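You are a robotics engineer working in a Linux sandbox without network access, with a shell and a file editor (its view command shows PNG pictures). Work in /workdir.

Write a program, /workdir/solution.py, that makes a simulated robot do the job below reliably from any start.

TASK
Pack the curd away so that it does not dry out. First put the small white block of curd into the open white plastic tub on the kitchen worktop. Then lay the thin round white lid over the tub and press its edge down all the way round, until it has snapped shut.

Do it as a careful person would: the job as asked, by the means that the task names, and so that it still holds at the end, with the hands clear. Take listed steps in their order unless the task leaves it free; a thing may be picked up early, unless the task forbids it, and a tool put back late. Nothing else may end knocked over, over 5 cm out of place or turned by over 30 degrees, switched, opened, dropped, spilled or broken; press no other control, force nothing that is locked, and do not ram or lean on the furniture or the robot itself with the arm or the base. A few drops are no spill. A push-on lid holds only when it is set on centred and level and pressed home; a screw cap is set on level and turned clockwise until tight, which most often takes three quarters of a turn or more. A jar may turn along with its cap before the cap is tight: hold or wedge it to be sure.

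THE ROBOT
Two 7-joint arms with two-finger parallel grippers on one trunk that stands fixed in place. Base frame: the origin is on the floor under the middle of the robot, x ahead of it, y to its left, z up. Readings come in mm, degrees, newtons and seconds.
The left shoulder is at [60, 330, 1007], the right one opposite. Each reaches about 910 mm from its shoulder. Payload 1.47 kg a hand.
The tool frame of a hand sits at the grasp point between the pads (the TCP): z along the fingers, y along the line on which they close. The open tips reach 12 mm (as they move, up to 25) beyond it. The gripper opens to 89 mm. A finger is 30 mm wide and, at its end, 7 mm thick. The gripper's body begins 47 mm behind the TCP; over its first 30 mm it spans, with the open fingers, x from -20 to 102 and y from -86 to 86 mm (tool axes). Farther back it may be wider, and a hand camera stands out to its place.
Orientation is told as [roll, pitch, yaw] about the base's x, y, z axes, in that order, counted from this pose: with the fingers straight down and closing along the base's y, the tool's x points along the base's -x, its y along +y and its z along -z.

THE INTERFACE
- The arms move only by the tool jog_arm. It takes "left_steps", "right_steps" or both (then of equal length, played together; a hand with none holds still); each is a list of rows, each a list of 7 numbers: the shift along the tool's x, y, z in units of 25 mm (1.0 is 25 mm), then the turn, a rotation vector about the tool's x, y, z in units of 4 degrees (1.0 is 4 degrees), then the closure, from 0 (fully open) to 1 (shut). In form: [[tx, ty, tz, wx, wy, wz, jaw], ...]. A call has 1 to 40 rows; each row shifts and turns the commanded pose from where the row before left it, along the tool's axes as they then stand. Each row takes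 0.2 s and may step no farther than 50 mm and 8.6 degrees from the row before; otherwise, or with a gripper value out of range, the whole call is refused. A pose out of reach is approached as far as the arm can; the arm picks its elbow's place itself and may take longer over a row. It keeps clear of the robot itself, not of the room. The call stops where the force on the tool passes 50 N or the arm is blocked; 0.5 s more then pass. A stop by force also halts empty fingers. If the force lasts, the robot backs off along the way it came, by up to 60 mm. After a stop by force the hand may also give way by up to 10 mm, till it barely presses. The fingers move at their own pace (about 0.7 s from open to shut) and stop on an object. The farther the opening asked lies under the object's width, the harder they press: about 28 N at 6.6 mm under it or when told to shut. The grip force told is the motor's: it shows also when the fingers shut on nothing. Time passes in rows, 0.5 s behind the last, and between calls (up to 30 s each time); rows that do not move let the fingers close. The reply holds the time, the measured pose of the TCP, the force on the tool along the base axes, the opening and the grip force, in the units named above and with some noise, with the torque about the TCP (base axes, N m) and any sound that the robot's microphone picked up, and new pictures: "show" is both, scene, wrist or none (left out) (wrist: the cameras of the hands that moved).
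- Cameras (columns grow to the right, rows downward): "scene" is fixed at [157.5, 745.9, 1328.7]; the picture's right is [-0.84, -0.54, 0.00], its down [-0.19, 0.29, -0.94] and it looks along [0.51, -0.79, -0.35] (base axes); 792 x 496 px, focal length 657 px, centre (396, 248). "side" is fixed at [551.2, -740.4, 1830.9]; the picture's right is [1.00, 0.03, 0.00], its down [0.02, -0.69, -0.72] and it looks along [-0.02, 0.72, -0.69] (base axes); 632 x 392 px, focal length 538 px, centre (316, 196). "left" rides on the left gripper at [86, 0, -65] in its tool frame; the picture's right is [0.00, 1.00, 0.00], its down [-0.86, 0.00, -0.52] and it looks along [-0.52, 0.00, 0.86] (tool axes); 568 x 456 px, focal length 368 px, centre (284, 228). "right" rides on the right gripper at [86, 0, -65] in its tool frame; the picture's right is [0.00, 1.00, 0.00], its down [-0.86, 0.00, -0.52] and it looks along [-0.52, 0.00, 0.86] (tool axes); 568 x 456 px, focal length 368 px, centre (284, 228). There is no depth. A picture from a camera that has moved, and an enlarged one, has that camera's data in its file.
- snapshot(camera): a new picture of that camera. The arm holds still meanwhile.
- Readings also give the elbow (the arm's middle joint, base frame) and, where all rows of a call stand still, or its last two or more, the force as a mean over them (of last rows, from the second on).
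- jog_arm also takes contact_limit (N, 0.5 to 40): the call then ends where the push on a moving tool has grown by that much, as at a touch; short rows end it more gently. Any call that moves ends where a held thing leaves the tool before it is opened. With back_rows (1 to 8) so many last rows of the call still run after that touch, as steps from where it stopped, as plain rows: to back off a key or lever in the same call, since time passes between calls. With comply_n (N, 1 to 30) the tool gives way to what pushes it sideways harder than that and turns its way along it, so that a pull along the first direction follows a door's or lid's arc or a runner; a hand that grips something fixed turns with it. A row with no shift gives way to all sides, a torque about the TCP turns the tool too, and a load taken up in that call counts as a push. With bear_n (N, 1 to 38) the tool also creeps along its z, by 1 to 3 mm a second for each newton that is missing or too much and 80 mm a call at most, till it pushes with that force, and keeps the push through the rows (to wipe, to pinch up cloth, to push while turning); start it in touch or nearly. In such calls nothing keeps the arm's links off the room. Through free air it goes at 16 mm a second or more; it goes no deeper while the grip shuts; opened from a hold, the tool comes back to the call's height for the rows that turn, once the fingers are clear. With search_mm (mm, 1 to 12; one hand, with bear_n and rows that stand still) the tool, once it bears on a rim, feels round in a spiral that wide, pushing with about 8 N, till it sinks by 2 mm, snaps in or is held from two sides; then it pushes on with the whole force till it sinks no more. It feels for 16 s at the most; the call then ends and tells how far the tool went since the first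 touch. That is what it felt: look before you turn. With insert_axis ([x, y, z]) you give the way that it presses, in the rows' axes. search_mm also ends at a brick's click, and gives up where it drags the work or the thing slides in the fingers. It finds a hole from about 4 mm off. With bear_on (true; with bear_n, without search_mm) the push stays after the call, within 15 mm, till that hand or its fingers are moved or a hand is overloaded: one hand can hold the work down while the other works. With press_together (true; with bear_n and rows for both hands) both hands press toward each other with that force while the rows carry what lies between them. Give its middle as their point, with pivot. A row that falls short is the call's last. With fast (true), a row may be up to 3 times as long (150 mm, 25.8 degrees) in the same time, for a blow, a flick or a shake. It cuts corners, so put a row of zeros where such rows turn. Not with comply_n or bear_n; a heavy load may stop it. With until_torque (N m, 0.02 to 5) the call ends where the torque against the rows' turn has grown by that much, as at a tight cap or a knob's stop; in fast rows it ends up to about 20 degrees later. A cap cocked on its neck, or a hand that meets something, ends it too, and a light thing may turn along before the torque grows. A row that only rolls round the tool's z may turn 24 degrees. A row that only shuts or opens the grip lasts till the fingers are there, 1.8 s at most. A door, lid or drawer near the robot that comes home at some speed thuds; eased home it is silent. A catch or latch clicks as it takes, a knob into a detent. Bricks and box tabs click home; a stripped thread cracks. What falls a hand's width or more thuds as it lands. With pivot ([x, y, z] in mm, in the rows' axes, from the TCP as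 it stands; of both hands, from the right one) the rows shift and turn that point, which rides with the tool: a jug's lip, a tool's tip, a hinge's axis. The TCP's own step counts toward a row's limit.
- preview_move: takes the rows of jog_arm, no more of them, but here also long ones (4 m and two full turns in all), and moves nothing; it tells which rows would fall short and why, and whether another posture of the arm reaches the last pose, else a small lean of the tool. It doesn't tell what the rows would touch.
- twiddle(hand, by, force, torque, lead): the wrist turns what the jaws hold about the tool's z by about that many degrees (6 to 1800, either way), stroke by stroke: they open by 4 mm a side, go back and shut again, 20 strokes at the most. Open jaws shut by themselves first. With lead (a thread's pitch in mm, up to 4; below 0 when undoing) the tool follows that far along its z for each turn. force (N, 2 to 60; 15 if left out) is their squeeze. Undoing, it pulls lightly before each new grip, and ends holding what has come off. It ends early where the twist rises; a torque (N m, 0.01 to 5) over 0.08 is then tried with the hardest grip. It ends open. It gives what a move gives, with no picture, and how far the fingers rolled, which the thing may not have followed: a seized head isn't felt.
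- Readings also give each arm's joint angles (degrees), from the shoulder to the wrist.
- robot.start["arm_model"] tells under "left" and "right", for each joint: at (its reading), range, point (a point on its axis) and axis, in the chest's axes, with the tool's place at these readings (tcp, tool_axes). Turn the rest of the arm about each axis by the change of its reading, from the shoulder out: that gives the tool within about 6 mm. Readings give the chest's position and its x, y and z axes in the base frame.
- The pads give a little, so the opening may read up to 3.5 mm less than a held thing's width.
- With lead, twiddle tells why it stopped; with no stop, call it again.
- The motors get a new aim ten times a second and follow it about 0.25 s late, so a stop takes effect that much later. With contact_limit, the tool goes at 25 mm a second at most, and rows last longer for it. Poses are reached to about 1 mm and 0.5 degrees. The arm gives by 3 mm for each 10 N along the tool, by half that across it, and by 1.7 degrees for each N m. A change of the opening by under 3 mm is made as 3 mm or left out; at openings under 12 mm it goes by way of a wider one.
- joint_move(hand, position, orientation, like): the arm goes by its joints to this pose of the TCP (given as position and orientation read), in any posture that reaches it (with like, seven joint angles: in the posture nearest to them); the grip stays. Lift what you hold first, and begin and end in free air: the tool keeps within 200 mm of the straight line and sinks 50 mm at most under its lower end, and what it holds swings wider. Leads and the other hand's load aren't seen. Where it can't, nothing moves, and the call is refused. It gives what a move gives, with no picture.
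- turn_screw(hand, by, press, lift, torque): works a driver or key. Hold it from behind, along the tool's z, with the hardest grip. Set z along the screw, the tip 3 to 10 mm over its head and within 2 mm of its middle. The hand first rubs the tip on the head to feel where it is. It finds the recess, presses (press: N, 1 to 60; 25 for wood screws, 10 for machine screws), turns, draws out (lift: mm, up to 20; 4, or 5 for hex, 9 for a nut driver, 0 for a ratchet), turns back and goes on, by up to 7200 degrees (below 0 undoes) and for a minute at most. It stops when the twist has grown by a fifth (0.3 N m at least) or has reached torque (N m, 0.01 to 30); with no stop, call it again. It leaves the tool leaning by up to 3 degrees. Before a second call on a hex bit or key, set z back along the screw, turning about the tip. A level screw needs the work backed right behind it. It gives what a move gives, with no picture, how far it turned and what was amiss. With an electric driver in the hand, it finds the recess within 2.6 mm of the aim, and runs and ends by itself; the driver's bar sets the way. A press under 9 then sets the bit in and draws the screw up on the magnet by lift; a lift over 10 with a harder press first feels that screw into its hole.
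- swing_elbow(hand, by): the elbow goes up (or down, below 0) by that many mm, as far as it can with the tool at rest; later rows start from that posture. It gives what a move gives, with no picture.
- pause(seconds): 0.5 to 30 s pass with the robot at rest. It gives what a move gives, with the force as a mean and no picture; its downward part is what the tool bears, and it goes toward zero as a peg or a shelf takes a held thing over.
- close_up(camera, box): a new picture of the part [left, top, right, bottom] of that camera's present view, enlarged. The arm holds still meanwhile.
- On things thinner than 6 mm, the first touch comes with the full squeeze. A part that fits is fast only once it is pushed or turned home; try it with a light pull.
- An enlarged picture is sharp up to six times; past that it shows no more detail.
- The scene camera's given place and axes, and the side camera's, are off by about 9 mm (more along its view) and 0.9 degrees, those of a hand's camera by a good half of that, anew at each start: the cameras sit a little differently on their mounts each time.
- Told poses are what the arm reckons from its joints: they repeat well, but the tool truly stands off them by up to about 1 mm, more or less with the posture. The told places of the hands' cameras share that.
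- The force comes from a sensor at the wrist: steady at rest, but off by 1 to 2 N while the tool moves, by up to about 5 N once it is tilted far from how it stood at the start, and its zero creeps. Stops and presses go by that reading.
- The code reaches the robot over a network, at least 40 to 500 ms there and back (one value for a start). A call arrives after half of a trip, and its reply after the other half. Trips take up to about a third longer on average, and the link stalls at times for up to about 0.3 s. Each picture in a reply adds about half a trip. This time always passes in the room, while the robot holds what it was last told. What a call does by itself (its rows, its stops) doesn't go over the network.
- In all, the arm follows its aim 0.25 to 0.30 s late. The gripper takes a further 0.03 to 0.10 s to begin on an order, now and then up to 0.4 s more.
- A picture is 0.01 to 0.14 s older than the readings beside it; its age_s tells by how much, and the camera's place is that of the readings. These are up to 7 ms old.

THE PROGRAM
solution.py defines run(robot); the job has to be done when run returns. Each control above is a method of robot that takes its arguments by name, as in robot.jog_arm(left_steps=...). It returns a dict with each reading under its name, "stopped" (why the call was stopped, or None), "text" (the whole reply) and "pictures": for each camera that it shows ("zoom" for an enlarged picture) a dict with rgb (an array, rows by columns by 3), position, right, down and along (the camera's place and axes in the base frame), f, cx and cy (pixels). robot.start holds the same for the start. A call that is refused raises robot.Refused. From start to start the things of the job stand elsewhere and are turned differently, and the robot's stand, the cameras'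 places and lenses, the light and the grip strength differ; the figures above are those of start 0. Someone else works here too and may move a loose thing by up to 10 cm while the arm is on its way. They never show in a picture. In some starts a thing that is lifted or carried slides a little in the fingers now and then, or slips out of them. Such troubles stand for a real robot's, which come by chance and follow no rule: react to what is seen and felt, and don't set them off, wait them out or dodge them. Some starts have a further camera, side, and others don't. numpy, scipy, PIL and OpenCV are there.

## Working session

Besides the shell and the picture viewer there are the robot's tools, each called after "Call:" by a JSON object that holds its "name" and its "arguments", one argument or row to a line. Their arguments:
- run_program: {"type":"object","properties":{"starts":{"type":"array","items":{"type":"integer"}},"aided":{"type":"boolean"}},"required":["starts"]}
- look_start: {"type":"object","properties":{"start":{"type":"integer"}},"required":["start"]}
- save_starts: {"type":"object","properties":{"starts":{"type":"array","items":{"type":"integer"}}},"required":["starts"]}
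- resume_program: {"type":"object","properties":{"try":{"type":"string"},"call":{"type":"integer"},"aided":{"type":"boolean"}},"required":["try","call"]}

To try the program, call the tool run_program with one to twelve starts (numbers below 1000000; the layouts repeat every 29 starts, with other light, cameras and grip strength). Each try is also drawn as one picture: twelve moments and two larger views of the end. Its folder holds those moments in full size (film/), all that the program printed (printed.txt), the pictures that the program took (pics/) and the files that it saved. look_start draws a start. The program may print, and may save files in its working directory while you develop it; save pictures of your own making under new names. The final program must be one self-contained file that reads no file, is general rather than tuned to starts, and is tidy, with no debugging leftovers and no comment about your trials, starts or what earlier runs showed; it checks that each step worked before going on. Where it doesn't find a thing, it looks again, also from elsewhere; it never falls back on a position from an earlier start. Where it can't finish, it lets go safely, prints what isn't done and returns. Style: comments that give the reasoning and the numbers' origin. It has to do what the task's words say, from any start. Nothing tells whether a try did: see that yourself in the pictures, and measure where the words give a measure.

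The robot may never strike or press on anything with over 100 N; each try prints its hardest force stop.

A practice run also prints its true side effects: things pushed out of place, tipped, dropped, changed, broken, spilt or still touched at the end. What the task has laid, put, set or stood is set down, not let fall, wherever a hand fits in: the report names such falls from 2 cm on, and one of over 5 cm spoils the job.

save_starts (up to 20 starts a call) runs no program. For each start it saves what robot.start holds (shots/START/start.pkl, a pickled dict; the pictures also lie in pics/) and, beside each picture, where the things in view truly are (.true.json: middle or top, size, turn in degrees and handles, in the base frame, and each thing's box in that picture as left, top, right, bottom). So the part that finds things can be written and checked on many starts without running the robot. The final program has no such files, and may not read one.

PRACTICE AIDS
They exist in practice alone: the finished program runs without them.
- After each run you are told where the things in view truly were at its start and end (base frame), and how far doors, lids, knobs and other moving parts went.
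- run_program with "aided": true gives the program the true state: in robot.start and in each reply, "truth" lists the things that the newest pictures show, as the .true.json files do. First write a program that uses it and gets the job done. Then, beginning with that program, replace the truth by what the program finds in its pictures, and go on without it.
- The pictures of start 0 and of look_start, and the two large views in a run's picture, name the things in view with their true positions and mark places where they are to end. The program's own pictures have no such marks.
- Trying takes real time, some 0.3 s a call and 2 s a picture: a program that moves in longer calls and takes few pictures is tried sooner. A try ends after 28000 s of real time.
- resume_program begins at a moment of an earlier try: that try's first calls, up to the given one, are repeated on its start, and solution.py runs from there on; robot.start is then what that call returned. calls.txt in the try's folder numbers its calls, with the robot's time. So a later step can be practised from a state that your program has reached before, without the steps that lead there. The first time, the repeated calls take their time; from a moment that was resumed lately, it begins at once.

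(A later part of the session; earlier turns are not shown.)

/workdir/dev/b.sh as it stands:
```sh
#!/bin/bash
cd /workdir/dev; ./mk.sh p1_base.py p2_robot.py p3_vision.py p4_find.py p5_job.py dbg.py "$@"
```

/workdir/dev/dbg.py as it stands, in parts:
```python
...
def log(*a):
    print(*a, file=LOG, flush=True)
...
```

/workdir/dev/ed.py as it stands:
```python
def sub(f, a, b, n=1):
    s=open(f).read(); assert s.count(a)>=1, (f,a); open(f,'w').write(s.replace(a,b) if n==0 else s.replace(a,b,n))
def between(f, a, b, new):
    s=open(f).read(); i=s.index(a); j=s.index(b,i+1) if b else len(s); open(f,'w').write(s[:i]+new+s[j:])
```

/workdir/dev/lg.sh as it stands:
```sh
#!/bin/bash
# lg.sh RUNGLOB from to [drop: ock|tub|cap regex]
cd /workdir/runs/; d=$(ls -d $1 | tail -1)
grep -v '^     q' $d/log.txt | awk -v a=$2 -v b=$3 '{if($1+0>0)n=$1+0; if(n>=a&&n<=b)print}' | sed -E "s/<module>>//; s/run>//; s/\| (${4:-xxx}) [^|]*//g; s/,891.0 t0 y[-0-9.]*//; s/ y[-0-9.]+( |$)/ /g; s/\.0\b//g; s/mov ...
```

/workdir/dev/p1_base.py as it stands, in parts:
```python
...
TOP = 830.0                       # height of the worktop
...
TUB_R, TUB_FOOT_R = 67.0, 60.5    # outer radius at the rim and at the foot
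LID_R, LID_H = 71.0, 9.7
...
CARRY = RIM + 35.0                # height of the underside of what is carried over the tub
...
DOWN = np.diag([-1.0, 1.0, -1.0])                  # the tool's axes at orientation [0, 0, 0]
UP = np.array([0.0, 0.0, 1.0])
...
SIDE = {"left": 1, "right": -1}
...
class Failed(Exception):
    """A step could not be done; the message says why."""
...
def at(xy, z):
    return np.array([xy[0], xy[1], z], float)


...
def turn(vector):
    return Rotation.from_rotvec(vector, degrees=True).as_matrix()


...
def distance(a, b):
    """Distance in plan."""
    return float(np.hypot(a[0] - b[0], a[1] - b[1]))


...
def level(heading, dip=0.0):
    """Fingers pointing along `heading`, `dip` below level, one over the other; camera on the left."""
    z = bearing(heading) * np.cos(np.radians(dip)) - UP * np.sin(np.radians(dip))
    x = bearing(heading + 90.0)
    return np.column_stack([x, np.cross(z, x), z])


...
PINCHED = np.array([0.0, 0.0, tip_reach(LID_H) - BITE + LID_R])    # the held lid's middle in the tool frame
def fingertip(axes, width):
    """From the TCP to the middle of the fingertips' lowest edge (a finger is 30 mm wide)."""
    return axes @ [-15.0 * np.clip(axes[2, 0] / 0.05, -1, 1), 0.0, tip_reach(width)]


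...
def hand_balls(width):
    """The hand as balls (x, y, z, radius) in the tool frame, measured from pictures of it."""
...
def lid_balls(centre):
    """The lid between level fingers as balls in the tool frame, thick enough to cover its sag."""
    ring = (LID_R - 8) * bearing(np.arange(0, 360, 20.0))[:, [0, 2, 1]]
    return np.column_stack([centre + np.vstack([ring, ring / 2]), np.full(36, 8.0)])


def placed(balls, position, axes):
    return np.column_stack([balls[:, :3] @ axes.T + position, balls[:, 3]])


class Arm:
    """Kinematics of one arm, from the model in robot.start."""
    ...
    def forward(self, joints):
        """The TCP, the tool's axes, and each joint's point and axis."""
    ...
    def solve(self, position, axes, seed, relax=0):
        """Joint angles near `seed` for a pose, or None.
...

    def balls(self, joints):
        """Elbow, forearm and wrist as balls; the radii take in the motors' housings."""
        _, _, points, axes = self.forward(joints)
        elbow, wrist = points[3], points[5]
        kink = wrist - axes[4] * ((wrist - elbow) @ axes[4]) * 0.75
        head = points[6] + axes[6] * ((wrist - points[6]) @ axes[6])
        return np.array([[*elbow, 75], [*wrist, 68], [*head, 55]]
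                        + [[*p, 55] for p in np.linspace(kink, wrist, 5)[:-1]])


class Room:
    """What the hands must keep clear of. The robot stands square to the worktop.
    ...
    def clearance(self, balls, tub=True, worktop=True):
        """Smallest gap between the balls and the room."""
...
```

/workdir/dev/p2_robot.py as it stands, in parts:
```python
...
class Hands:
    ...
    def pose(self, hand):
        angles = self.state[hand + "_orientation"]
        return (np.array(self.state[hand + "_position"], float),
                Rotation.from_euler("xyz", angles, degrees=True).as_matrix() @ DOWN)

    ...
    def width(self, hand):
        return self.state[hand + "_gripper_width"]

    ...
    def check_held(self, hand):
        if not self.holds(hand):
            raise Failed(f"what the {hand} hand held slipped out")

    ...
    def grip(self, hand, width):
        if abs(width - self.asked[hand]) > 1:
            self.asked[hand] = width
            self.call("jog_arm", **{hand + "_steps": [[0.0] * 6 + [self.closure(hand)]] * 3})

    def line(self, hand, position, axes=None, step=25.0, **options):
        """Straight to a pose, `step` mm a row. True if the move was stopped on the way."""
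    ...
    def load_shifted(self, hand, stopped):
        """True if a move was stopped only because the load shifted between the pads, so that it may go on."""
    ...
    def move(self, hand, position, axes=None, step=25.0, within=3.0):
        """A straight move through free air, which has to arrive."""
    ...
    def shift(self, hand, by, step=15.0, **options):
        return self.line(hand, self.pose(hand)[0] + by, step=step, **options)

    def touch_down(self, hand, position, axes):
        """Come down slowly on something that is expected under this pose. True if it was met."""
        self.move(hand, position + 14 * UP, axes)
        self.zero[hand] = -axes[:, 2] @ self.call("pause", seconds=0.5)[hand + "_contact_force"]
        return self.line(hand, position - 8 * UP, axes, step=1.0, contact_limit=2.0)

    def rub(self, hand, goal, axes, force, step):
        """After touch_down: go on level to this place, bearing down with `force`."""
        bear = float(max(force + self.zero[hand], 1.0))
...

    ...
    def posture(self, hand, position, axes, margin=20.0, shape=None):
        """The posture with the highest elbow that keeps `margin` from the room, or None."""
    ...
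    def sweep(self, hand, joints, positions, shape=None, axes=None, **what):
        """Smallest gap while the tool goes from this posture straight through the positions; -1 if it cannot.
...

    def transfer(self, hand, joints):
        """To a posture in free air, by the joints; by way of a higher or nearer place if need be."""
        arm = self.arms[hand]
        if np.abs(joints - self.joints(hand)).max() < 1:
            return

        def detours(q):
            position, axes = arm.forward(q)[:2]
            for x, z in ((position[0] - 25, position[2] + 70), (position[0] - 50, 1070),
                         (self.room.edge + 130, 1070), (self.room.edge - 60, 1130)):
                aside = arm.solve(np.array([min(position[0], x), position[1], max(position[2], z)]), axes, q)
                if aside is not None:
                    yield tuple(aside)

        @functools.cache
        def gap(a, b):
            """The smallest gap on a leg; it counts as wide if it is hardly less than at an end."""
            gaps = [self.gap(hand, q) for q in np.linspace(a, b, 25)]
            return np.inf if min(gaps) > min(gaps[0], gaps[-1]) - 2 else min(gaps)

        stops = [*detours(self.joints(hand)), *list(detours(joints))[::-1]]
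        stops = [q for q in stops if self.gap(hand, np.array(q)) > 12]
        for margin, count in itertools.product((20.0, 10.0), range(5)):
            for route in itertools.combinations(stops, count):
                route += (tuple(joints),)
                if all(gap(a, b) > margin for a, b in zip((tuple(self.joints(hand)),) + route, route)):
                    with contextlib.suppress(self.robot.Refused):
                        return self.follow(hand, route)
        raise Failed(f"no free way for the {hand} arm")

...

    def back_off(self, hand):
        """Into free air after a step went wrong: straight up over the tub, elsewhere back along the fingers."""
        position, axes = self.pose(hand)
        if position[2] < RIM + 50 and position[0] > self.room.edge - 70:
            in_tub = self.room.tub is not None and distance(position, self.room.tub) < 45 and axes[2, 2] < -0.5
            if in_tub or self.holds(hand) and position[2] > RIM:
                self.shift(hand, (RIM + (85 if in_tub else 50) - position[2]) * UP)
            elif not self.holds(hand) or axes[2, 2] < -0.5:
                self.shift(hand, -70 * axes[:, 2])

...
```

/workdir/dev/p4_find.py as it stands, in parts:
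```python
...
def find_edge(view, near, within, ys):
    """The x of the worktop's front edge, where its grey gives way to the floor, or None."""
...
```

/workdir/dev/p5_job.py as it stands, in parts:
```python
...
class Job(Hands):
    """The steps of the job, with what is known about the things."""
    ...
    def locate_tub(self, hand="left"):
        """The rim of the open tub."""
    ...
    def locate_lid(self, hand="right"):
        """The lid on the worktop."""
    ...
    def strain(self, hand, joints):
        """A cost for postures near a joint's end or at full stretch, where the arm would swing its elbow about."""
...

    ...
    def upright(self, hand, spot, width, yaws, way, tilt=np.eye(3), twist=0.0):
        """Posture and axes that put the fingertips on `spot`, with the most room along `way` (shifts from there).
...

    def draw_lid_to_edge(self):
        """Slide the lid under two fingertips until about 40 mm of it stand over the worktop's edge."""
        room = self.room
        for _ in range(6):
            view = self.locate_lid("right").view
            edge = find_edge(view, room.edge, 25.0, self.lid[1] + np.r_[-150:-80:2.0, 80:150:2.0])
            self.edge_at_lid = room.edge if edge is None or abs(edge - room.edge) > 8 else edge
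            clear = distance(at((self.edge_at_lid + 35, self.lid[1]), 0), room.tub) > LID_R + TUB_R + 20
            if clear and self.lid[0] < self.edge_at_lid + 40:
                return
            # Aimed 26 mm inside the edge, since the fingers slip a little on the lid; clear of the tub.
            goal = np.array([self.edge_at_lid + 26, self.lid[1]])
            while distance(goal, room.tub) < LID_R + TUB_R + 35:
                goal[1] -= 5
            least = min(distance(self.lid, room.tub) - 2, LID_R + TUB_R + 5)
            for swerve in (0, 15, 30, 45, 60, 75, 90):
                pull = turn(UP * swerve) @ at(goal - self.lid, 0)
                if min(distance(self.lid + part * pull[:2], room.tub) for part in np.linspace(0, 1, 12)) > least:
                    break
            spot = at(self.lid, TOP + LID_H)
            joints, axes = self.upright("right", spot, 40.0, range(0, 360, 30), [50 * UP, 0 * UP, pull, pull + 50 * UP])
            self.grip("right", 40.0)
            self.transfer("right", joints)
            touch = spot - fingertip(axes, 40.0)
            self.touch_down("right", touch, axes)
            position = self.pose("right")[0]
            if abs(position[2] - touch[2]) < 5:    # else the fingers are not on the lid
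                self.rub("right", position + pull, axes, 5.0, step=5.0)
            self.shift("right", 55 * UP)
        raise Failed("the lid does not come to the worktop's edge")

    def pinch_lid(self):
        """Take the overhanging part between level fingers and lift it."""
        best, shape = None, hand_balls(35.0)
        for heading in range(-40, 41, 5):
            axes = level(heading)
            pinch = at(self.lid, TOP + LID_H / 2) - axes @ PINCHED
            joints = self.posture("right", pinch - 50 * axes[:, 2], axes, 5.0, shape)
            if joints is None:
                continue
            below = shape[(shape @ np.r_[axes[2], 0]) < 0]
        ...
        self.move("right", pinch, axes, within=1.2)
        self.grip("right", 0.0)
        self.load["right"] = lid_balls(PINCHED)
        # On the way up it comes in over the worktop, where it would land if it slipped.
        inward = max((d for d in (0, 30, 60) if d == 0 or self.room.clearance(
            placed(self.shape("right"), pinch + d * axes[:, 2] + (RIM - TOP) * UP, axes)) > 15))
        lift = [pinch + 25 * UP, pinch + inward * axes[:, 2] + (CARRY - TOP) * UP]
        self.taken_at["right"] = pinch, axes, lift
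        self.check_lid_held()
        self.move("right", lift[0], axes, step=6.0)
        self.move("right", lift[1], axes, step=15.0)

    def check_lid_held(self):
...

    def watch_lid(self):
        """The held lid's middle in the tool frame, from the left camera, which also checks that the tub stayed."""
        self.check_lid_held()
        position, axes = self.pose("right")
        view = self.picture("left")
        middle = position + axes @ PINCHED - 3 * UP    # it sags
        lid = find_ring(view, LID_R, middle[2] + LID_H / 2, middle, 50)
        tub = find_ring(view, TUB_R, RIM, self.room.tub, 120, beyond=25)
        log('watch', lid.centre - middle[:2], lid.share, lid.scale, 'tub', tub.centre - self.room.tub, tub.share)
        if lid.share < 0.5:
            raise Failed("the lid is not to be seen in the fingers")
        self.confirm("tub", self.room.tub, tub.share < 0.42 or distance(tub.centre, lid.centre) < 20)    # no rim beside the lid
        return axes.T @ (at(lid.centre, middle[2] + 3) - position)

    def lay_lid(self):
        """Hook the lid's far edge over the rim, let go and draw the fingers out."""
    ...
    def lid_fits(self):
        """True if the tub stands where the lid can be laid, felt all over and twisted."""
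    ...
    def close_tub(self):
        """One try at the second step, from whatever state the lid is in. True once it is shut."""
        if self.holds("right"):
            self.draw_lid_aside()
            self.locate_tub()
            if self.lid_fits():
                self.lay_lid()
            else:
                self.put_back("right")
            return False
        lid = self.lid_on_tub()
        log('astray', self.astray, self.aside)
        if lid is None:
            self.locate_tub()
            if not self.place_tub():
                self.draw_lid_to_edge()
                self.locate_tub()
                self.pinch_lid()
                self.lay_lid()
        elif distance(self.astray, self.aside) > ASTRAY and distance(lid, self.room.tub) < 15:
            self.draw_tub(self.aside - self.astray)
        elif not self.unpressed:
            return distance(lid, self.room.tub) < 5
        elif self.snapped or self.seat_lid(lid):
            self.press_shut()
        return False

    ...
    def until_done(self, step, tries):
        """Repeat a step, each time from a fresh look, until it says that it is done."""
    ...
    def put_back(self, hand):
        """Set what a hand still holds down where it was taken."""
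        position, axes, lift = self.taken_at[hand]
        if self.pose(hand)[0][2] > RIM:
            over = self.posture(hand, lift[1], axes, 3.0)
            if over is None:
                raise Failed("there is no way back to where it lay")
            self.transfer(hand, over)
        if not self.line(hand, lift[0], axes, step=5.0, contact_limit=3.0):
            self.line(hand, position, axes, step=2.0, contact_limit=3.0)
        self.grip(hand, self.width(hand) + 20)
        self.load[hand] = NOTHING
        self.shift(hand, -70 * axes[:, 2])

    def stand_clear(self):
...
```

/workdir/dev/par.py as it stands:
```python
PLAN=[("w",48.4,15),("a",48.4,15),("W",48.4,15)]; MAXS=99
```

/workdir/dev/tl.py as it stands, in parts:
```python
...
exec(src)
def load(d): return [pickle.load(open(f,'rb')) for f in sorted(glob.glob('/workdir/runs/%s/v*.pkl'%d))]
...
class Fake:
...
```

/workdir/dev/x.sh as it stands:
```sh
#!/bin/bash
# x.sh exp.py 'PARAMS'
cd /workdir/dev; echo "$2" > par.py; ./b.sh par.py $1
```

View /tmp/a.png

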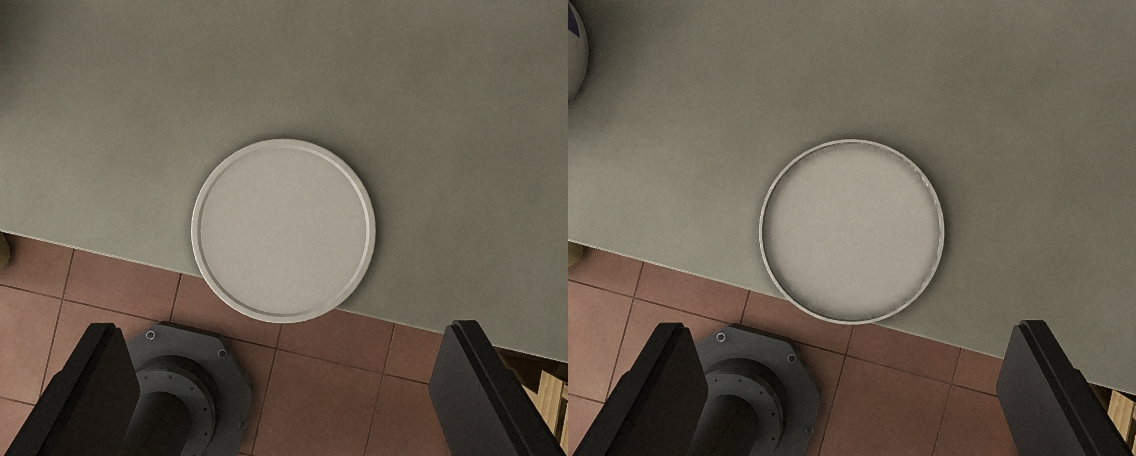

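```bash
cd /workdir/dev; cat > /tmp/ed2.py <<'E'
from ed import *
between('p5_job.py','    def draw_lid_to_edge(self):','    def watch_lid','''    def draw_lid_to_edge(self):
        """Slide the lid under two fingertips until about 40 mm of it stand over the worktop's edge.

        True if it lies upside down, as it may after a fall: its plate is then felt 6 mm lower.
        """
        room, upturned = self.room, None
        for _ in range(6):
            view = self.locate_lid("right").view
            edge = find_edge(view, room.edge, 25.0, self.lid[1] + np.r_[-150:-80:2.0, 80:150:2.0])
            edge = room.edge if edge is None or abs(edge - room.edge) > 8 else edge
            there = 12 < self.lid[0] - edge < 40 and distance(self.lid, room.tub) > LID_R + TUB_R + 20
            if there and upturned is not None:
                return upturned
            # Aimed 26 mm inside the edge, since the fingers slip a little on the lid; clear of the tub.
            goal = np.array([edge + 26, self.lid[1]])
            while distance(goal, room.tub) < LID_R + TUB_R + 35:
                goal[1] -= 5
            least = min(distance(self.lid, room.tub) - 2, LID_R + TUB_R + 5)
            for swerve in (0, 15, 30, 45, 60, 75, 90):
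                pull = turn(UP * swerve) @ at(goal - self.lid, 0)
                if min(distance(self.lid + part * pull[:2], room.tub) for part in np.linspace(0, 1, 12)) > least:
                    break
            spot = np.array([max(self.lid[0], edge + 26), self.lid[1], TOP + LID_H])    # press only over the worktop
            joints, axes = self.upright("right", spot, 40.0, range(0, 360, 30), [50 * UP, 0 * UP, pull, pull + 50 * UP])
            self.grip("right", 40.0)
            self.transfer("right", joints)
            touch = spot - fingertip(axes, 40.0)
            met, position = self.touch_down("right", touch, axes), self.pose("right")[0]
            log('lid felt', met, position[2] - touch[2])
            upturned = None
            if met and position[2] < touch[2] + 4:    # else the fingers are not on the lid
                upturned = bool(position[2] < touch[2] - 3)
                if not there:
                    self.rub("right", position + pull, axes, 5.0, step=5.0)
            self.shift("right", 55 * UP)
        raise Failed("the lid does not come to the worktop's edge")

    def rolled_over(self, joints):
        """The posture in which the hand has made half a turn about its fingers."""
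        return np.r_[joints[:6], joints[6] - np.copysign(180, joints[6])]

    def plan_pinch(self, upturned):
        """Posture before the pinch, its pose and the way up from there; the hand is rolled over for an upturned lid."""
        arm, best = self.arms["right"], None
        shape, carrying = hand_balls(35.0), np.vstack([hand_balls(LID_H), lid_balls(PINCHED)])
        for heading in sorted(range(-40, 41, 5), key=abs):
            axes = level(heading) @ turn(UP * 180 * upturned)
            pinch = at(self.lid, TOP + LID_H / 2) - axes @ PINCHED
            joints = self.posture("right", pinch - 50 * axes[:, 2], axes, 5.0, shape)
            if joints is None:
                continue
            below = shape[shape[:, :3] @ axes[2] < 0]    # the lower finger passes under the lid, before the edge
            gap = min(self.sweep("right", joints, [pinch], shape, worktop=False),
                      self.room.clearance(placed(below, pinch, axes)))
            start = arm.solve(pinch + 22 * UP, axes, joints) if gap > 3 else None
            if start is None:
                continue
            # It comes in over the worktop before it rises, so that it lands there if it slips.
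            for (low, high), right in itertools.product(((50, 120), (50, 85), (25, 50), (0, 0)), (0, 50)):
                cost = 0.2 * abs(heading) - min(gap, 15) + self.strain("right", joints) - 0.1 * high + 0.02 * right
                if best is not None and cost > best[0]:
                    continue
                lift = [pinch + shift for shift in ([0, 0, 22], [low, -right / 2, 22], [high, -right, CARRY - TOP])]
                top = arm.solve(lift[-1], axes, start) if self.sweep("right", start, lift[1:], carrying) > 5 else None
                if top is not None and (not upturned or all(self.gap("right", q, carrying) > 20
                                                            for q in np.linspace(top, self.rolled_over(top), 13))):
                    best = cost, joints, pinch, axes, lift
        if best is None:
            raise Failed("the lid lies where no pinch fits")
        return best[1:]

    def pinch_lid(self, upturned):
        """Take the overhanging part between level fingers, lift it and turn it right side up."""
        joints, pinch, axes, lift = self.plan_pinch(upturned)
        self.grip("right", 35.0)
        self.transfer("right", joints)
        if self.line("right", pinch, axes, step=5.0, contact_limit=5.0):
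            raise Failed("the fingers met something before the lid")
        self.move("right", pinch, axes, within=1.2)
        self.grip("right", 0.0)
        if not 5 < self.width("right") < 14:
            raise Failed("the lid is not between the fingers")
        self.load["right"], self.taken_at["right"] = lid_balls(PINCHED), (pinch, axes, lift)
        for position, step in zip(lift, (6.0, 15.0, 15.0)):
            self.move("right", position, axes, step)
        if upturned:
            self.transfer("right", self.rolled_over(self.joints("right")))
            self.taken_at["right"] = pinch, self.pose("right")[1], lift

''')
sub('p5_job.py','''        self.check_lid_held()
        position, axes = self.pose("right")''','''        self.check_held("right")
        position, axes = self.pose("right")''')
sub('p5_job.py','''                self.draw_lid_to_edge()
                self.locate_tub()
                self.pinch_lid()
''','''                upturned = self.draw_lid_to_edge()
                self.locate_tub()
                self.pinch_lid(upturned)
''')
sub('p5_job.py','''self.posture(hand, lift[1], axes, 3.0)''','self.posture(hand, lift[-1], axes, 3.0)')
sub('p5_job.py','''        if not self.line(hand, lift[0], axes, step=5.0, contact_limit=3.0):
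            self.line(hand, position, axes, step=2.0, contact_limit=3.0)
''','''        for goal in [*lift[-2::-1], position]:
            if self.line(hand, goal, axes, step=3.0, contact_limit=3.0):
                break
''')
E
PYTHONPATH=. python3 /tmp/ed2.py; grep -n "check_lid_held\|edge_at_lid" p*.py; cat e24.py | head -30; cat t27.py | head -30
```

```text
def run(robot):
    j = Job(robot); h = 'left'
    j.room = Room(524, 397, 200)
    j.picture('left')
    def st(tag):
        c, t = TRUTH['cream tub cap'], TRUTH['cream tub']
        print(tag, np.round(j.pose(h)[0], 1), j.state['left_contact_force'], c['centre'], c['tilt'], c['yaw'], t['centre'][:2], t['yaw'], 'rel %.1f' % ((c['yaw'] - t['yaw']) % 22.5), j.snapped)
    o = at(TRUTH['cream tub']['centre'], 0); j.room.tub = o[:2]
    low = 6.0
    A = turn(TILT * bearing(low + 90)) @ downward(low + 90)
    touch = at(o, LID_SEATED + 3) + OFF * bearing(low) - A[:, 2] * tip_reach(OPEN)
    j.transfer(h, j.posture(h, touch + 30 * UP, A, 4.0))
    j.move(h, touch + 10 * UP, A); st('0')
    j.line(h, touch - 8 * UP, A, step=1.0, contact_limit=1.5); st('touch')
    for a in ANGS:
        p, ax = j.pose(h); R = turn(UP * a)
        j.line(h, o + R @ (p - o) - PULL * bearing(low), R @ ax, step=0.4, bear_n=BEAR); st(a)
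    if FORCE:
        j.shift(h, -20 * UP, step=1.0, contact_limit=FORCE); st('press')
    j.shift(h, 40 * UP); st('up')
from tl import *
import tl,re
tl.log=lambda *a: None
def lastq(run,hand,upto):
    q=None;h=None
    for l in open('/workdir/runs/%s/log.txt'%run):
        m=re.match(r'(\d+) \S+ ([lr]) t',l)
        if m:
            if int(m[1])>upto: break
            h=m[2]
        if l.startswith('     q') and h==hand[0]: q=np.array(l.split()[1].split(','),float)
    return q
def job(run,n):
    v=pickle.load(open('/workdir/runs/%s/v%03d.pkl'%(run,n),'rb'))
    j=Job(Fake(int(run.split('start')[1]))); j.room=rm(v); j.lid=v['lid']; j.curd=v['curd']
    return j,v
if __name__=='__main__':
    j,v=job('043_start15',32); print(v['room'],j.curd)
    q=lastq('043_start15','left',32); j.state['left_joint angles']=q; j.state['left_gripper_width']=82
    yaw=find_curd(vw(v),j.room,j.lid)[1]
    h,plan=j.choose_grasp(yaw); print(h,plan[0],q,plan[1],plan[2],plan[3][:,2])
    print(np.round([j.gap(h,x) for x in np.linspace(q,plan[1],25)]))
    vs=load('043_start20'); v=vs[-1]; print(v['room'])
```

```bash
cd /workdir/dev; cat > rs.py <<'E'
# rs.py RUN CALL 'code using j' : build a solution that restores what the job knew at that call
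import sys,glob,pickle,os,numpy as np
run,call,code=sys.argv[1],int(sys.argv[2]),sys.argv[3]
vs=[pickle.load(open(f,'rb')) for f in sorted(glob.glob('/workdir/runs/%s/v*.pkl'%run)) if int(os.path.basename(f)[1:-4])<=call]
v=vs[-1]; mounts={x['hand']:list(map(float,x['mount'])) for x in vs}
L=lambda a:'None' if a is None else 'np.array(%r)'%[float(t) for t in a]
s='''def run(robot):
    j=Job(robot); j.room=Room(%r,%r,%r); j.room.tub=%s; j.lid=%s; j.curd=%s
    j.mount={h:np.array(m) for h,m in %r.items()}
    j.asked={h:j.width(h) for h in SIDE}
    def finish():
        try: j.until_done(j.close_tub,18); print('DONE')
        except Failed as e: print('NOT DONE',e)
        j.stand_clear()
%s
'''%(v['room'][0],v['room'][1],v['room'][2]+615,L(v['room'][3]),L(v['lid']),L(v['curd']),mounts,'\n'.join('    '+l for l in code.split('\n')))
open('par.py','w').write(s); os.system('./b.sh par.py')
E
python3 rs.py 056_start13 166 'finish()'
```

```text
(no output)
```

Call:
{"name": "resume_program", "arguments": {
  "try": "056_start13",
  "call": 166,
  "aided": true
}}

```text
start 13: the program ran to its end; ended at 2566 s after 2444 calls; force stops 0; side effects: none; picture: runs/057_start13/film.png
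truly, at the start (base frame, mm): curd block middle [557.0, 356.0, 850.0], turned 105.0 degrees; cheese tub top [656.0, 111.0, 834.0], turned 64.0 degrees; cream tub middle [656.0, 111.0, 891.0], turned 64.0 degrees
truly, at the end (base frame, mm): curd block middle [653.0, 115.0, 854.0], turned 73.0 degrees; cheese tub top [671.0, 108.0, 834.0], turned 51.0 degrees; cream tub middle [671.0, 108.0, 891.0], turned 51.0 degrees; honey jar lid middle [610.0, 547.0, 936.0], turned -120.0 degrees; honey jar middle [610.0, 547.0, 883.0], turned -120.0 degrees; stereo power knob middle [777.0, 422.0, 1020.0], turned to 0.0 degrees (shut 0.0, open 70.0); stereo volume knob middle [777.0, 327.0, 1020.0], turned to 0.0 degrees (shut 0.0, open 240.0); low crate middle [635.0, 637.0, 915.0], turned -90.0 degrees
truly, parts that move: far kitchen drawer slides from 0 (shut) to 343 (open) mm: 0 at the start, 0 to 0 on the way, 0 at the end; stereo tuning knob turns from 0 (shut) to 270 (open) degrees: 0 at the start, 0 to 0 on the way, 0 at the end; stereo volume knob turns from 0 (shut) to 240 (open) degrees: 0 at the start, 0 to 0 on the way, 0 at the end; far cassette flap turns from 0 (shut) to 38 (open) degrees: -0 at the start, -0 to -0 on the way, -0 at the end; stereo power knob turns from 0 (shut) to 70 (open) degrees: 0 at the start, 0 to 0 on the way, 0 at the end; near cassette flap turns from 0 (shut) to 38 (open) degrees: -0 at the start, -0 to -0 on the way, -0 at the end; middle kitchen drawer slides from 0 (shut) to 343 (open) mm: 0 at the start, 0 to 0 on the way, 0 at the end; near kitchen drawer slides from 0 (shut) to 343 (open) mm: 0 at the start, 0 to 0 on the way, 0 at the end
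Trying again: what the right hand held slipped out.
Trying again: no free way for the right arm.
Trying again: no free way for the right arm.
DONE
```

```bash
cd /workdir/dev; d=$(ls -d ../runs/05* ../runs/06* 2>/dev/null| tail -1); ./lg.sh $(basename $d) 1 60 'ock' | grep -v "look>\|picture" | cut -c1-170
```

```text
on tub [-27.44159683  -4.14049264] 0.2833333333333333 0.961973317286815 False
astray [0. 0.] [0. 0.]
5 park>transfer>follow l t268 p 399.5,450.2,1190.1 o 0,20.4,-180 F 0.1,-0.4,0.2 w 88.8 ff 0.1  | tub 656,111
11 close_tub>draw_lid_to_edge>grip r t276 p 551.2,-191.9,1019.9 o -0.1,31.3,-164.2 F -0.2,0.4,0.5 w 39.2 ff 0  | tub 656,111 | cap 591,-181,835 t180 
12 draw_lid_to_edge>transfer>follow r t279 p 594.5,-171.4,915.7 o -0.1,-8,59.9 F 0.3,0.3,0.3 w 39.2 ff 0.1  | tub 656,111 | cap 591,-181,835 t180 
13 touch_down>mv r t281 p 594.8,-172.7,879.6 o -0.1,-8,60 F 0.4,0.3,0.3 w 39.2 ff 0.1  | tub 656,111 | cap 591,-181,835 t180 
15 draw_lid_to_edge>touch_down>line r t287 p 595.7,-171.7,859.3 o -0.1,-7.9,60 F -0.1,0.3,0.6 w 39.6 ff 0.1 STOP | tub 656,111 | cap 590,-181,835 t180 
lid felt True -6.143886945893996
16 draw_lid_to_edge>rub>line r t290 p 557.2,-171.9,859 o -0.1,-8.2,59.9 F 2,-0.1,5.9 w 39.6 ff 0.7  | tub 656,111 | cap 558,-183,835 t180 
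17 draw_lid_to_edge>shift>line r t292 p 555.5,-171.3,910.6 o 0.2,-8.1,59.9 F 0.4,0.2,-0.1 w 39.2 ff 0.1  | tub 656,111 | cap 557,-183,835 t180 
23 park>transfer>follow r t301 p 399.8,-450.3,1190.1 o 0,20.2,-179.9 F 0,0.2,0.1 w 88.8 ff 0.1  | tub 656,111
26 close_tub>pinch_lid>grip r t306 p 400.3,-449.9,1190 o 0,20.1,-179.8 F 0,0.3,0 w 34.8 ff 0  | tub 656,111 | cap 557,-183,835 t180 
27 pinch_lid>transfer>follow r t309 p 419.9,-172.2,834.1 o -89.9,0,85 F -0.3,0.4,0.6 w 34.8 ff 0.1  | tub 656,111 | cap 557,-183,835 t180 
28 close_tub>pinch_lid>line r t312 p 470.8,-176.3,835.9 o -89.9,-0.1,84.9 F -0.3,0.2,0.5 w 34.8 ff 0  | tub 656,111 | cap 557,-183,835 t180 
29 pinch_lid>mv r t313 p 470,-176.6,835.2 o -90.2,0.3,84.9 F 0,0.3,0.4 w 34.8 ff 0  | tub 656,111 | cap 557,-183,835 t180 
30 close_tub>pinch_lid>grip r t315 p 470,-176.7,835.1 o -90.2,0.3,84.9 F -0.3,0.3,0.6 w 9.6 ff 27.9  | tub 656,111 | cap 557,-183,836 t179 
31 pinch_lid>mv r t317 p 469.4,-176.4,856.6 o -89.9,-0.1,84.9 F -0.6,0.4,0.2 w 9.6 ff 27.6  | tub 656,111 | cap 557,-183,857 t180 
32 pinch_lid>mv r t318 p 520.1,-176,856.9 o -89.9,-0.1,85.3 F -0.4,0.5,0.3 w 9.6 ff 27.9  | tub 656,111 | cap 607,-182,857 t180 
33 pinch_lid>mv r t322 p 589.3,-176.3,993 o -90.1,-0.1,84.8 F -0.2,0.5,0.2 w 9.6 ff 27.7  | tub 656,111 | cap 677,-183,994 t179 
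34 joint_move REFUSED it found no way there; nothing moved
34 pinch_lid>transfer>follow r t323 p 564,-176.7,1062.8 o -90,-0.1,84.8 F -0.8,0.4,0.4 w 9.6 ff 27.9  | tub 656,111 | cap 651,-183,1063 t179 
35 joint_move REFUSED it found no way there; nothing moved
35 pinch_lid>transfer>follow r t324 p 538.9,-175.8,1069.9 o -90,-0.1,84.8 F -0.1,0.5,-0.3 w 9.6 ff 28.2  | tub 656,111 | cap 626,-183,1071 t179 
36 joint_move REFUSED it found no way there; nothing moved
36 pinch_lid>transfer>follow r t326 p 589.8,-177,1070.4 o -90.1,-0.2,84.8 F -0.2,0.3,0.2 w 9.6 ff 27.6  | tub 656,111 | cap 677,-184,1071 t179 
37 joint_move REFUSED it found no way there; nothing moved
37 pinch_lid>transfer>follow r t328 p 465.2,-177,1130.1 o -90.3,-0.1,84.6 F -0.2,0.2,0.6 w 9.6 ff 28.3  | tub 656,111 | cap 552,-184,1131 t179 
38 joint_move REFUSED it found no way there; nothing moved
38 joint_move REFUSED it found no way there; nothing moved
38 joint_move REFUSED it found no way there; nothing moved
38 joint_move REFUSED it found no way there; nothing moved
38 joint_move REFUSED it found no way there; nothing moved
38 pinch_lid>transfer>follow r t330 p 565,-176.9,1062.4 o -90,-0.1,84.6 F -0.1,0.6,0.4 w 9.6 ff 28  | tub 656,111 | cap 652,-184,1063 t179 
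39 pinch_lid>transfer>follow r t332 p 538.8,-176.3,1069.9 o -89.9,-0.1,84.6 F -0.8,0.4,0.3 w 9.6 ff 28.1  | tub 656,111 | cap 626,-183,1071 t179 
40 joint_move REFUSED it found no way there; nothing moved
40 pinch_lid>transfer>follow r t333 p 564.7,-176.6,1062.5 o -89.9,-0.1,84.6 F -0.2,0.5,0.4 w 9.6 ff 27.9  | tub 656,111 | cap 652,-184,1063 t179 
41 pinch_lid>transfer>follow r t334 p 589.8,-176.4,1069.5 o -89.9,-0.1,84.6 F -0.3,0.6,0.8 w 9.6 ff 27.8  | tub 656,111 | cap 677,-183,1070 t179 
42 joint_move REFUSED it found no way there; nothing moved
42 pinch_lid>transfer>follow r t335 p 564.1,-176.1,1062.1 o -90,-0.1,84.6 F -0.4,0.5,0.5 w 9.6 ff 28.3  | tub 656,111 | cap 651,-183,1063 t179 
43 pinch_lid>transfer>follow r t337 p 464.7,-176.9,1130.5 o -90.2,-0.1,84.7 F -0.2,0.5,0.2 w 9.6 ff 28  | tub 656,111 | cap 552,-184,1132 t179 
44 joint_move REFUSED it found no way there; nothing moved
44 pinch_lid>transfer>follow r t338 p 564.8,-176.6,1062.8 o -89.9,-0.1,84.6 F -0.4,0.4,0.4 w 9.6 ff 27.9  | tub 656,111 | cap 652,-184,1064 t179 
45 joint_move REFUSED it found no way there; nothing moved
45 pinch_lid>transfer>follow r t340 p 564.4,-176.5,1062.7 o -89.9,-0.1,84.6 F -0.2,0.3,0.2 w 9.6 ff 27.4  | tub 656,111 | cap 652,-184,1064 t179 
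46 joint_move REFUSED it found no way there; nothing moved
46 pinch_lid>transfer>follow r t341 p 564.4,-176.5,1062.8 o -89.9,-0.1,84.6 F -0.2,0.2,0.2 w 9.6 ff 27.8  | tub 656,111 | cap 652,-184,1064 t179 
47 joint_move REFUSED it found no way there; nothing moved
47 pinch_lid>transfer>follow r t342 p 564.4,-176.5,1062.8 o -89.9,-0.1,84.6 F -0.2,0.1,0.3 w 9.6 ff 27.6  | tub 656,111 | cap 652,-184,1064 t179 
48 joint_move REFUSED it found no way there; nothing moved
48 pinch_lid>transfer>follow r t344 p 539,-176.6,1069.9 o -89.9,-0.1,84.6 F -0.7,0.2,0.3 w 9.6 ff 28.1  | tub 656,111 | cap 626,-184,1071 t179 
49 pinch_lid>transfer>follow r t345 p 589.6,-176.8,1069.5 o -89.9,-0.1,84.6 F -0.4,0.5,0.3 w 9.6 ff 28.4  | tub 656,111 | cap 677,-184,1070 t179 
50 joint_move REFUSED it found no way there; nothing moved
50 pinch_lid>transfer>follow r t346 p 539.2,-176.5,1069.9 o -89.9,-0.1,84.6 F -0.2,0.4,0.5 w 9.6 ff 28.3  | tub 656,111 | cap 626,-183,1071 t179 
51 pinch_lid>transfer>follow r t348 p 465.4,-176.3,1129.8 o -89.9,-0.1,84.6 F 0,0.5,0.7 w 9.6 ff 27.6  | tub 656,111 | cap 552,-183,1131 t179 
52 joint_move REFUSED it found no way there; nothing moved
52 pinch_lid>transfer>follow r t349 p 539.2,-176.1,1070.4 o -89.7,-0.1,84.7 F -0.1,0.6,0.4 w 9.6 ff 28.1  | tub 656,111 | cap 627,-183,1071 t179 
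53 joint_move REFUSED it found no way there; nothing moved
53 pinch_lid>transfer>follow r t350 p 539.2,-176.2,1070.7 o -89.7,-0.1,84.7 F 0.1,0.5,0.4 w 9.6 ff 28  | tub 656,111 | cap 626,-183,1071 t179 
54 joint_move REFUSED it found no way there; nothing moved
54 pinch_lid>transfer>follow r t352 p 539.2,-176.2,1070.7 o -89.7,-0.1,84.7 F -0.1,0.6,0.5 w 9.6 ff 27.8  | tub 656,111 | cap 626,-183,1071 t179 
55 joint_move REFUSED it found no way there; nothing moved
55 pinch_lid>transfer>follow r t353 p 539.2,-176.2,1070.7 o -89.7,-0.1,84.7 F -0.1,0.6,0.7 w 9.6 ff 27.8  | tub 656,111 | cap 626,-183,1071 t179 
56 joint_move REFUSED it found no way there; nothing moved
56 pinch_lid>transfer>follow r t354 p 589.6,-176.6,1069.5 o -89.7,-0.1,84.7 F -0.5,0.6,0.2 w 9.6 ff 28.1  | tub 656,111 | cap 677,-183,1070 t179 
57 pinch_lid>transfer>follow r t356 p 465.4,-176.6,1129.7 o -89.7,-0.1,84.7 F -0.1,0.5,0.1 w 9.6 ff 27.6  | tub 656,111 | cap 552,-184,1130 t179 
58 joint_move REFUSED it found no way there; nothing moved
58 pinch_lid>transfer>follow r t358 p 589.2,-176.4,1069.8 o -90,-0.1,84.7 F -0.2,0.6,0.4 w 9.6 ff 27.7  | tub 656,111 | cap 676,-184,1074 t177 
59 joint_move REFUSED it found no way there; nothing moved
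59 pinch_lid>transfer>follow r t359 p 589.3,-176.4,1069.7 o -90,-0.1,84.6 F -0.4,0.5,0.7 w 9.6 ff 28.1  | tub 656,111 | cap 676,-184,1074 t177 
60 joint_move REFUSED it found no way there; nothing moved
60 pinch_lid>transfer>follow r t360 p 589.3,-176.4,1069.6 o -90,-0.1,84.6 F -0.5,0.6,0.7 w 9.6 ff 27.9  | tub 656,111 | cap 676,-184,1074 t177 
```

```bash
cd /workdir/dev; grep -A1 -E "^(27|34) pinch" ../runs/057_start13/log.txt | grep " q"; grep -n -E "FAILED" ../runs/057_start13/log.txt; grep -B3 -A3 FAILED ../runs/057_start13/log.txt | grep -v REFUSED | head -12 | cut -c1-230; python3 -c "
from tl import *
a=Arm(Fake(13).start,'right'); print(a.low,a.high)"; cat > e29.py <<'E'
def run(robot):
    print(robot.start['right_joint angles'])
    for s in (1,-1):
        r=robot.preview_move(right_steps=[[0,0,0,0,0,s*15/4,1]]*12); print(s,r['text'][:600])
E
./x.sh e29.py ''; sed -n '195,202p' ../runs/057_start13/calls.txt
```

```text
     q 44.2,23.0,12.3,161.5,-119.2,96.0,-88.8 dq 1.0
     q 30.4,-12.9,-2.0,145.9,-135.8,52.7,-120.9 dq 0.5
942:FAILED what the right hand held slipped out
2341:FAILED no free way for the right arm
3780:FAILED no free way for the right arm
368 pinch_lid>transfer>follow r t790 p 539.4,-175.6,1070.3 o -89.9,-0.2,84.8 F -0.3,0.5,0.7 w 0.0 ff 22.6 STOP | ock 638.0,112.0,854.0 t0 y87.0 | tub 656.0,111.0,891.0 t0 y64.0 | cap 607.0,-191.0,838.0 t178 y-51.0
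     q 29.1,-18.2,1.3,149.5,-132.6,52.0,-123.1 dq 2.8
   >> ['heard: thud', 'stopped (right hand): the held thing left the tool; the commanded pose is now the measured one']
FAILED what the right hand held slipped out
370 park>transfer>follow r t795 p 400.0,-450.5,1190.1 o 0.2,19.8,180.0 F -0.1,0.3,0.5 w 0.0 ff 22.3  | ock 638.0,112.0,854.0 t0 y87.0 | tub 656.0,111.0,891.0 t0 y64.0 | cap 607.0,-191.0,835.0 t180 y-52.0
     q -23.0,-33.9,-1.0,116.8,7.3,78.8,-24.1 dq 0.2
371 look>transfer>follow l t796 p 620.5,125.9,1131.8 o 0.1,31.0,160.1 F -0.2,0.1,0.0 w 88.8 ff 0.0  | ock 638.0,112.0,854.0 t0 y87.0 | tub 656.0,111.0,891.0 t0 y64.0 | cap 607.0,-191.0,835.0 t180 y-52.0
--
     q 29.3,-41.3,4.2,157.5,-117.6,43.6,-140.1 dq 2.7
FAILED no free way for the right arm
916 draw_lid_aside>move>line r t1583 p 535.5,-185.3,1130.5 o -89.7,-0.4,84.7 F -0.9,0.4,0.2 w 9.6 ff 28.4  | ock 638.0,112.0,854.0 t0 y87.0 | tub 656.0,111.0,891.0 t0 y64.0 | cap 621.0,-199.0,1133.0 t178 y-54.0
917 look>transfer>follow l t1585 p 619.9,125.7,1132.3 o -0.1,31.1,160.1 F 0.4,0.2,0.3 w 88.8 ff 0.1  | ock 638.0,112.0,854.0 t0 y87.0 | tub 656.0,111.0,891.0 t0 y64.0 | cap 621.0,-199.0,1132.0 t178 y-54.0
[-175. -116. -175.   -3. -175.  -95. -175.] [175. 118. 175. 181. 175. 178. 175.]
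195 313.2 s jog_arm
196 315.0 s jog_arm
197 316.8 s jog_arm
198 318.5 s jog_arm
199 321.7 s jog_arm
200 323.2 s joint_move
201 324.5 s joint_move
202 325.9 s joint_move
```

Call:
{"name": "resume_program", "arguments": {
  "try": "057_start13",
  "call": 199
}}

```text
start 13: the program ran to its end; ended at 322 s after 2 calls; force stops 0; side effects: cheese tub/cap is still touched; picture: runs/058_start13/film.png
truly, at the start (base frame, mm): curd block middle [557.0, 356.0, 850.0], turned 105.0 degrees; cheese tub top [656.0, 111.0, 834.0], turned 64.0 degrees; cream tub middle [656.0, 111.0, 891.0], turned 64.0 degrees
truly, at the end (base frame, mm): curd block middle [638.0, 112.0, 854.0], turned 87.0 degrees; cheese tub top [656.0, 111.0, 834.0], turned 64.0 degrees; cream tub middle [656.0, 111.0, 891.0], turned 64.0 degrees; cream tub cap middle [676.0, -183.0, 993.0], turned -64.0 degrees; stereo tuning knob middle [777.0, 232.0, 1020.0], turned to 0.0 degrees (shut 0.0, open 270.0); stereo volume knob middle [777.0, 327.0, 1020.0], turned to 0.0 degrees (shut 0.0, open 240.0); far cassette flap middle [781.0, 262.0, 911.0], turned to -0.0 degrees (shut 0.0, open 38.0); far kitchen drawer middle [707.0, -310.0, 725.0], slid to 0.0 (shut 0.0, open 343.0); stereo power knob middle [777.0, 422.0, 1020.0], turned to 0.0 degrees (shut 0.0, open 70.0); glue bottle middle [880.0, 377.0, 1215.0], turned 180.0 degrees; near cassette flap middle [781.0, 392.0, 911.0], turned to -0.0 degrees (shut 0.0, open 38.0); stereo middle [919.0, 327.0, 998.0], turned -90.0 degrees; middle kitchen drawer middle [707.0, 110.0, 725.0], slid to 0.0 (shut 0.0, open 343.0)
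truly, parts that move: stereo tuning knob turns from 0 (shut) to 270 (open) degrees: 0 at the start, 0 to 0 on the way, 0 at the end; stereo volume knob turns from 0 (shut) to 240 (open) degrees: 0 at the start, 0 to 0 on the way, 0 at the end; far cassette flap turns from 0 (shut) to 38 (open) degrees: -0 at the start, -0 to -0 on the way, -0 at the end; stereo power knob turns from 0 (shut) to 70 (open) degrees: 0 at the start, 0 to 0 on the way, 0 at the end; near cassette flap turns from 0 (shut) to 38 (open) degrees: -0 at the start, -0 to -0 on the way, -0 at the end; middle kitchen drawer slides from 0 (shut) to 343 (open) mm: 0 at the start, 0 to 0 on the way, 0 at the end; far kitchen drawer slides from 0 (shut) to 343 (open) mm: 0 at the start, 0 to 0 on the way, 0 at the end
[30.7, 1.0, -2.8, 143.9, -141.4, 61.2, -110.9]
1 every row is in reach
-1 right hand would fall short: row 12 (row 12: joint 5, 7 at its end (1 is at the shoulder); short by 1.0 mm and 6.0 degrees; another posture of the arm reaches the last pose)
```

```bash
cd /workdir/dev; cat > /tmp/ed3.py <<'E'
from ed import *
between('p2_robot.py','    def transfer(self, hand, joints):','    def back_off','''    def route(self, hand, joints, barred):
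        """Postures that lead to this one through free air, by way of a higher or nearer place if need be.

        `barred` lists pairs of postures between which the robot has refused to go.
        """
        arm, now = self.arms[hand], tuple(self.joints(hand))

        def detours(q):
            position, axes = arm.forward(q)[:2]
            for x, z in ((position[0] - 25, position[2] + 70), (position[0] - 50, 1070),
                         (self.room.edge + 130, 1070), (self.room.edge - 60, 1130)):
                aside = arm.solve(np.array([min(position[0], x), position[1], max(position[2], z)]), axes, q)
                if aside is not None:
                    yield tuple(aside)

        @functools.cache
        def gap(a, b):
            """The smallest gap on a leg; it counts as wide if it is hardly less than at an end."""
            if any(np.abs(np.subtract((a, b), leg)).max() < 15 for leg in barred):
                return -1.0
            gaps = [self.gap(hand, q) for q in np.linspace(a, b, 25)]
            return np.inf if min(gaps) > min(gaps[0], gaps[-1]) - 2 else min(gaps)

        stops = [*detours(np.array(now)), *list(detours(joints))[::-1]]
        if barred:    # a long swing is easier in two halves
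            stops.append(tuple((now + joints) / 2))
        stops = [q for q in stops if self.gap(hand, np.array(q)) > 12]
        for margin, count in itertools.product((20.0, 10.0), range(5)):
            for route in itertools.combinations(stops, count):
                route += (tuple(joints),)
                if all(gap(a, b) > margin for a, b in zip((now,) + route, route)):
                    return route
        raise Failed(f"no free way for the {hand} arm")

    def transfer(self, hand, joints):
        """To a posture in free air, by the joints."""
        barred = []
        for _ in range(6):
            if np.abs(joints - self.joints(hand)).max() < 1:
                return
            for stop in self.route(hand, joints, barred):
                position, axes = self.arms[hand].forward(np.array(stop))[:2]
                angles = Rotation.from_matrix(axes @ DOWN).as_euler("xyz", degrees=True)
                try:
                    stopped = self.call("joint_move", hand=hand, position=position.tolist(),
                                        orientation=angles.tolist(), like=[*map(float, stop)])["stopped"]
                except self.robot.Refused:
                    barred.append((self.joints(hand), stop))
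                    break
                if self.load_shifted(hand, stopped):
                    break
                if stopped:
                    raise Failed(f"the {hand} arm was stopped on its way")
            else:
                return
        raise Failed(f"the robot finds no way for the {hand} arm")

''')
between('p5_job.py','    def rolled_over(self','    def plan_pinch','')
sub('p1_base.py','''    def balls(self, joints):''','''    def roll(self, joints):
        """Postures along half a turn of the hand about its fingers, the way that the last joint has room for."""
        return joints - np.outer(np.linspace(0, np.copysign(180, joints[6]), 13), np.eye(7)[6])

    def balls(self, joints):''')
sub('p5_job.py','''                if top is not None and (not upturned or all(self.gap("right", q, carrying) > 20
                                                            for q in np.linspace(top, self.rolled_over(top), 13))):
''','''                if top is not None and (not upturned or min(self.gap("right", q, carrying) for q in arm.roll(top)) > 20):
''')
sub('p5_job.py','''            self.transfer("right", self.rolled_over(self.joints("right")))
''','''            arm = self.arms["right"]
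            for joints in arm.roll(self.joints("right"))[6::6]:
                self.move("right", lift[-1], arm.forward(joints)[1])
''')
sub('p5_job.py','''            if self.lid_fits():
                self.lay_lid()
''','''            if self.pose("right")[1][2, 1] > 0.9 and self.lid_fits():    # the lid is right side up
                self.lay_lid()
''')
E
PYTHONPATH=. python3 /tmp/ed3.py; python3 rs.py 056_start13 166 'finish()'; cat > last.sh <<'E'
#!/bin/bash
ls -d /workdir/runs/[0-9]*_start* | tail -1 | xargs basename
E
chmod +x last.sh
```

```text
(no output)
```

Call:
{"name": "resume_program", "arguments": {
  "try": "056_start13",
  "call": 166,
  "aided": true
}}

```text
start 13: the program ran to its end; ended at 666 s after 196 calls; force stops 0; side effects: none; picture: runs/059_start13/film.png
truly, at the start (base frame, mm): curd block middle [557.0, 356.0, 850.0], turned 105.0 degrees; cheese tub top [656.0, 111.0, 834.0], turned 64.0 degrees; cream tub middle [656.0, 111.0, 891.0], turned 64.0 degrees
truly, at the end (base frame, mm): curd block middle [640.0, 114.0, 854.0], turned 88.0 degrees; cheese tub top [658.0, 113.0, 834.0], turned 65.0 degrees; cream tub middle [658.0, 113.0, 891.0], turned 65.0 degrees; honey jar lid middle [610.0, 547.0, 936.0], turned -120.0 degrees; honey jar middle [610.0, 547.0, 883.0], turned -120.0 degrees; stereo power knob middle [777.0, 422.0, 1020.0], turned to 0.0 degrees (shut 0.0, open 70.0); stereo volume knob middle [777.0, 327.0, 1020.0], turned to 0.0 degrees (shut 0.0, open 240.0); low crate middle [635.0, 637.0, 915.0], turned -90.0 degrees
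truly, parts that move: stereo tuning knob turns from 0 (shut) to 270 (open) degrees: 0 at the start, 0 to 0 on the way, 0 at the end; stereo volume knob turns from 0 (shut) to 240 (open) degrees: 0 at the start, 0 to 0 on the way, 0 at the end; far cassette flap turns from 0 (shut) to 38 (open) degrees: -0 at the start, -0 to -0 on the way, -0 at the end; stereo power knob turns from 0 (shut) to 70 (open) degrees: 0 at the start, 0 to 0 on the way, 0 at the end; near cassette flap turns from 0 (shut) to 38 (open) degrees: -0 at the start, -0 to -0 on the way, -0 at the end; middle kitchen drawer slides from 0 (shut) to 343 (open) mm: 0 at the start, 0 to 0 on the way, 0 at the end; far kitchen drawer slides from 0 (shut) to 343 (open) mm: 0 at the start, 0 to 0 on the way, 0 at the end
Trying again: what the right hand held slipped out.
DONE
```

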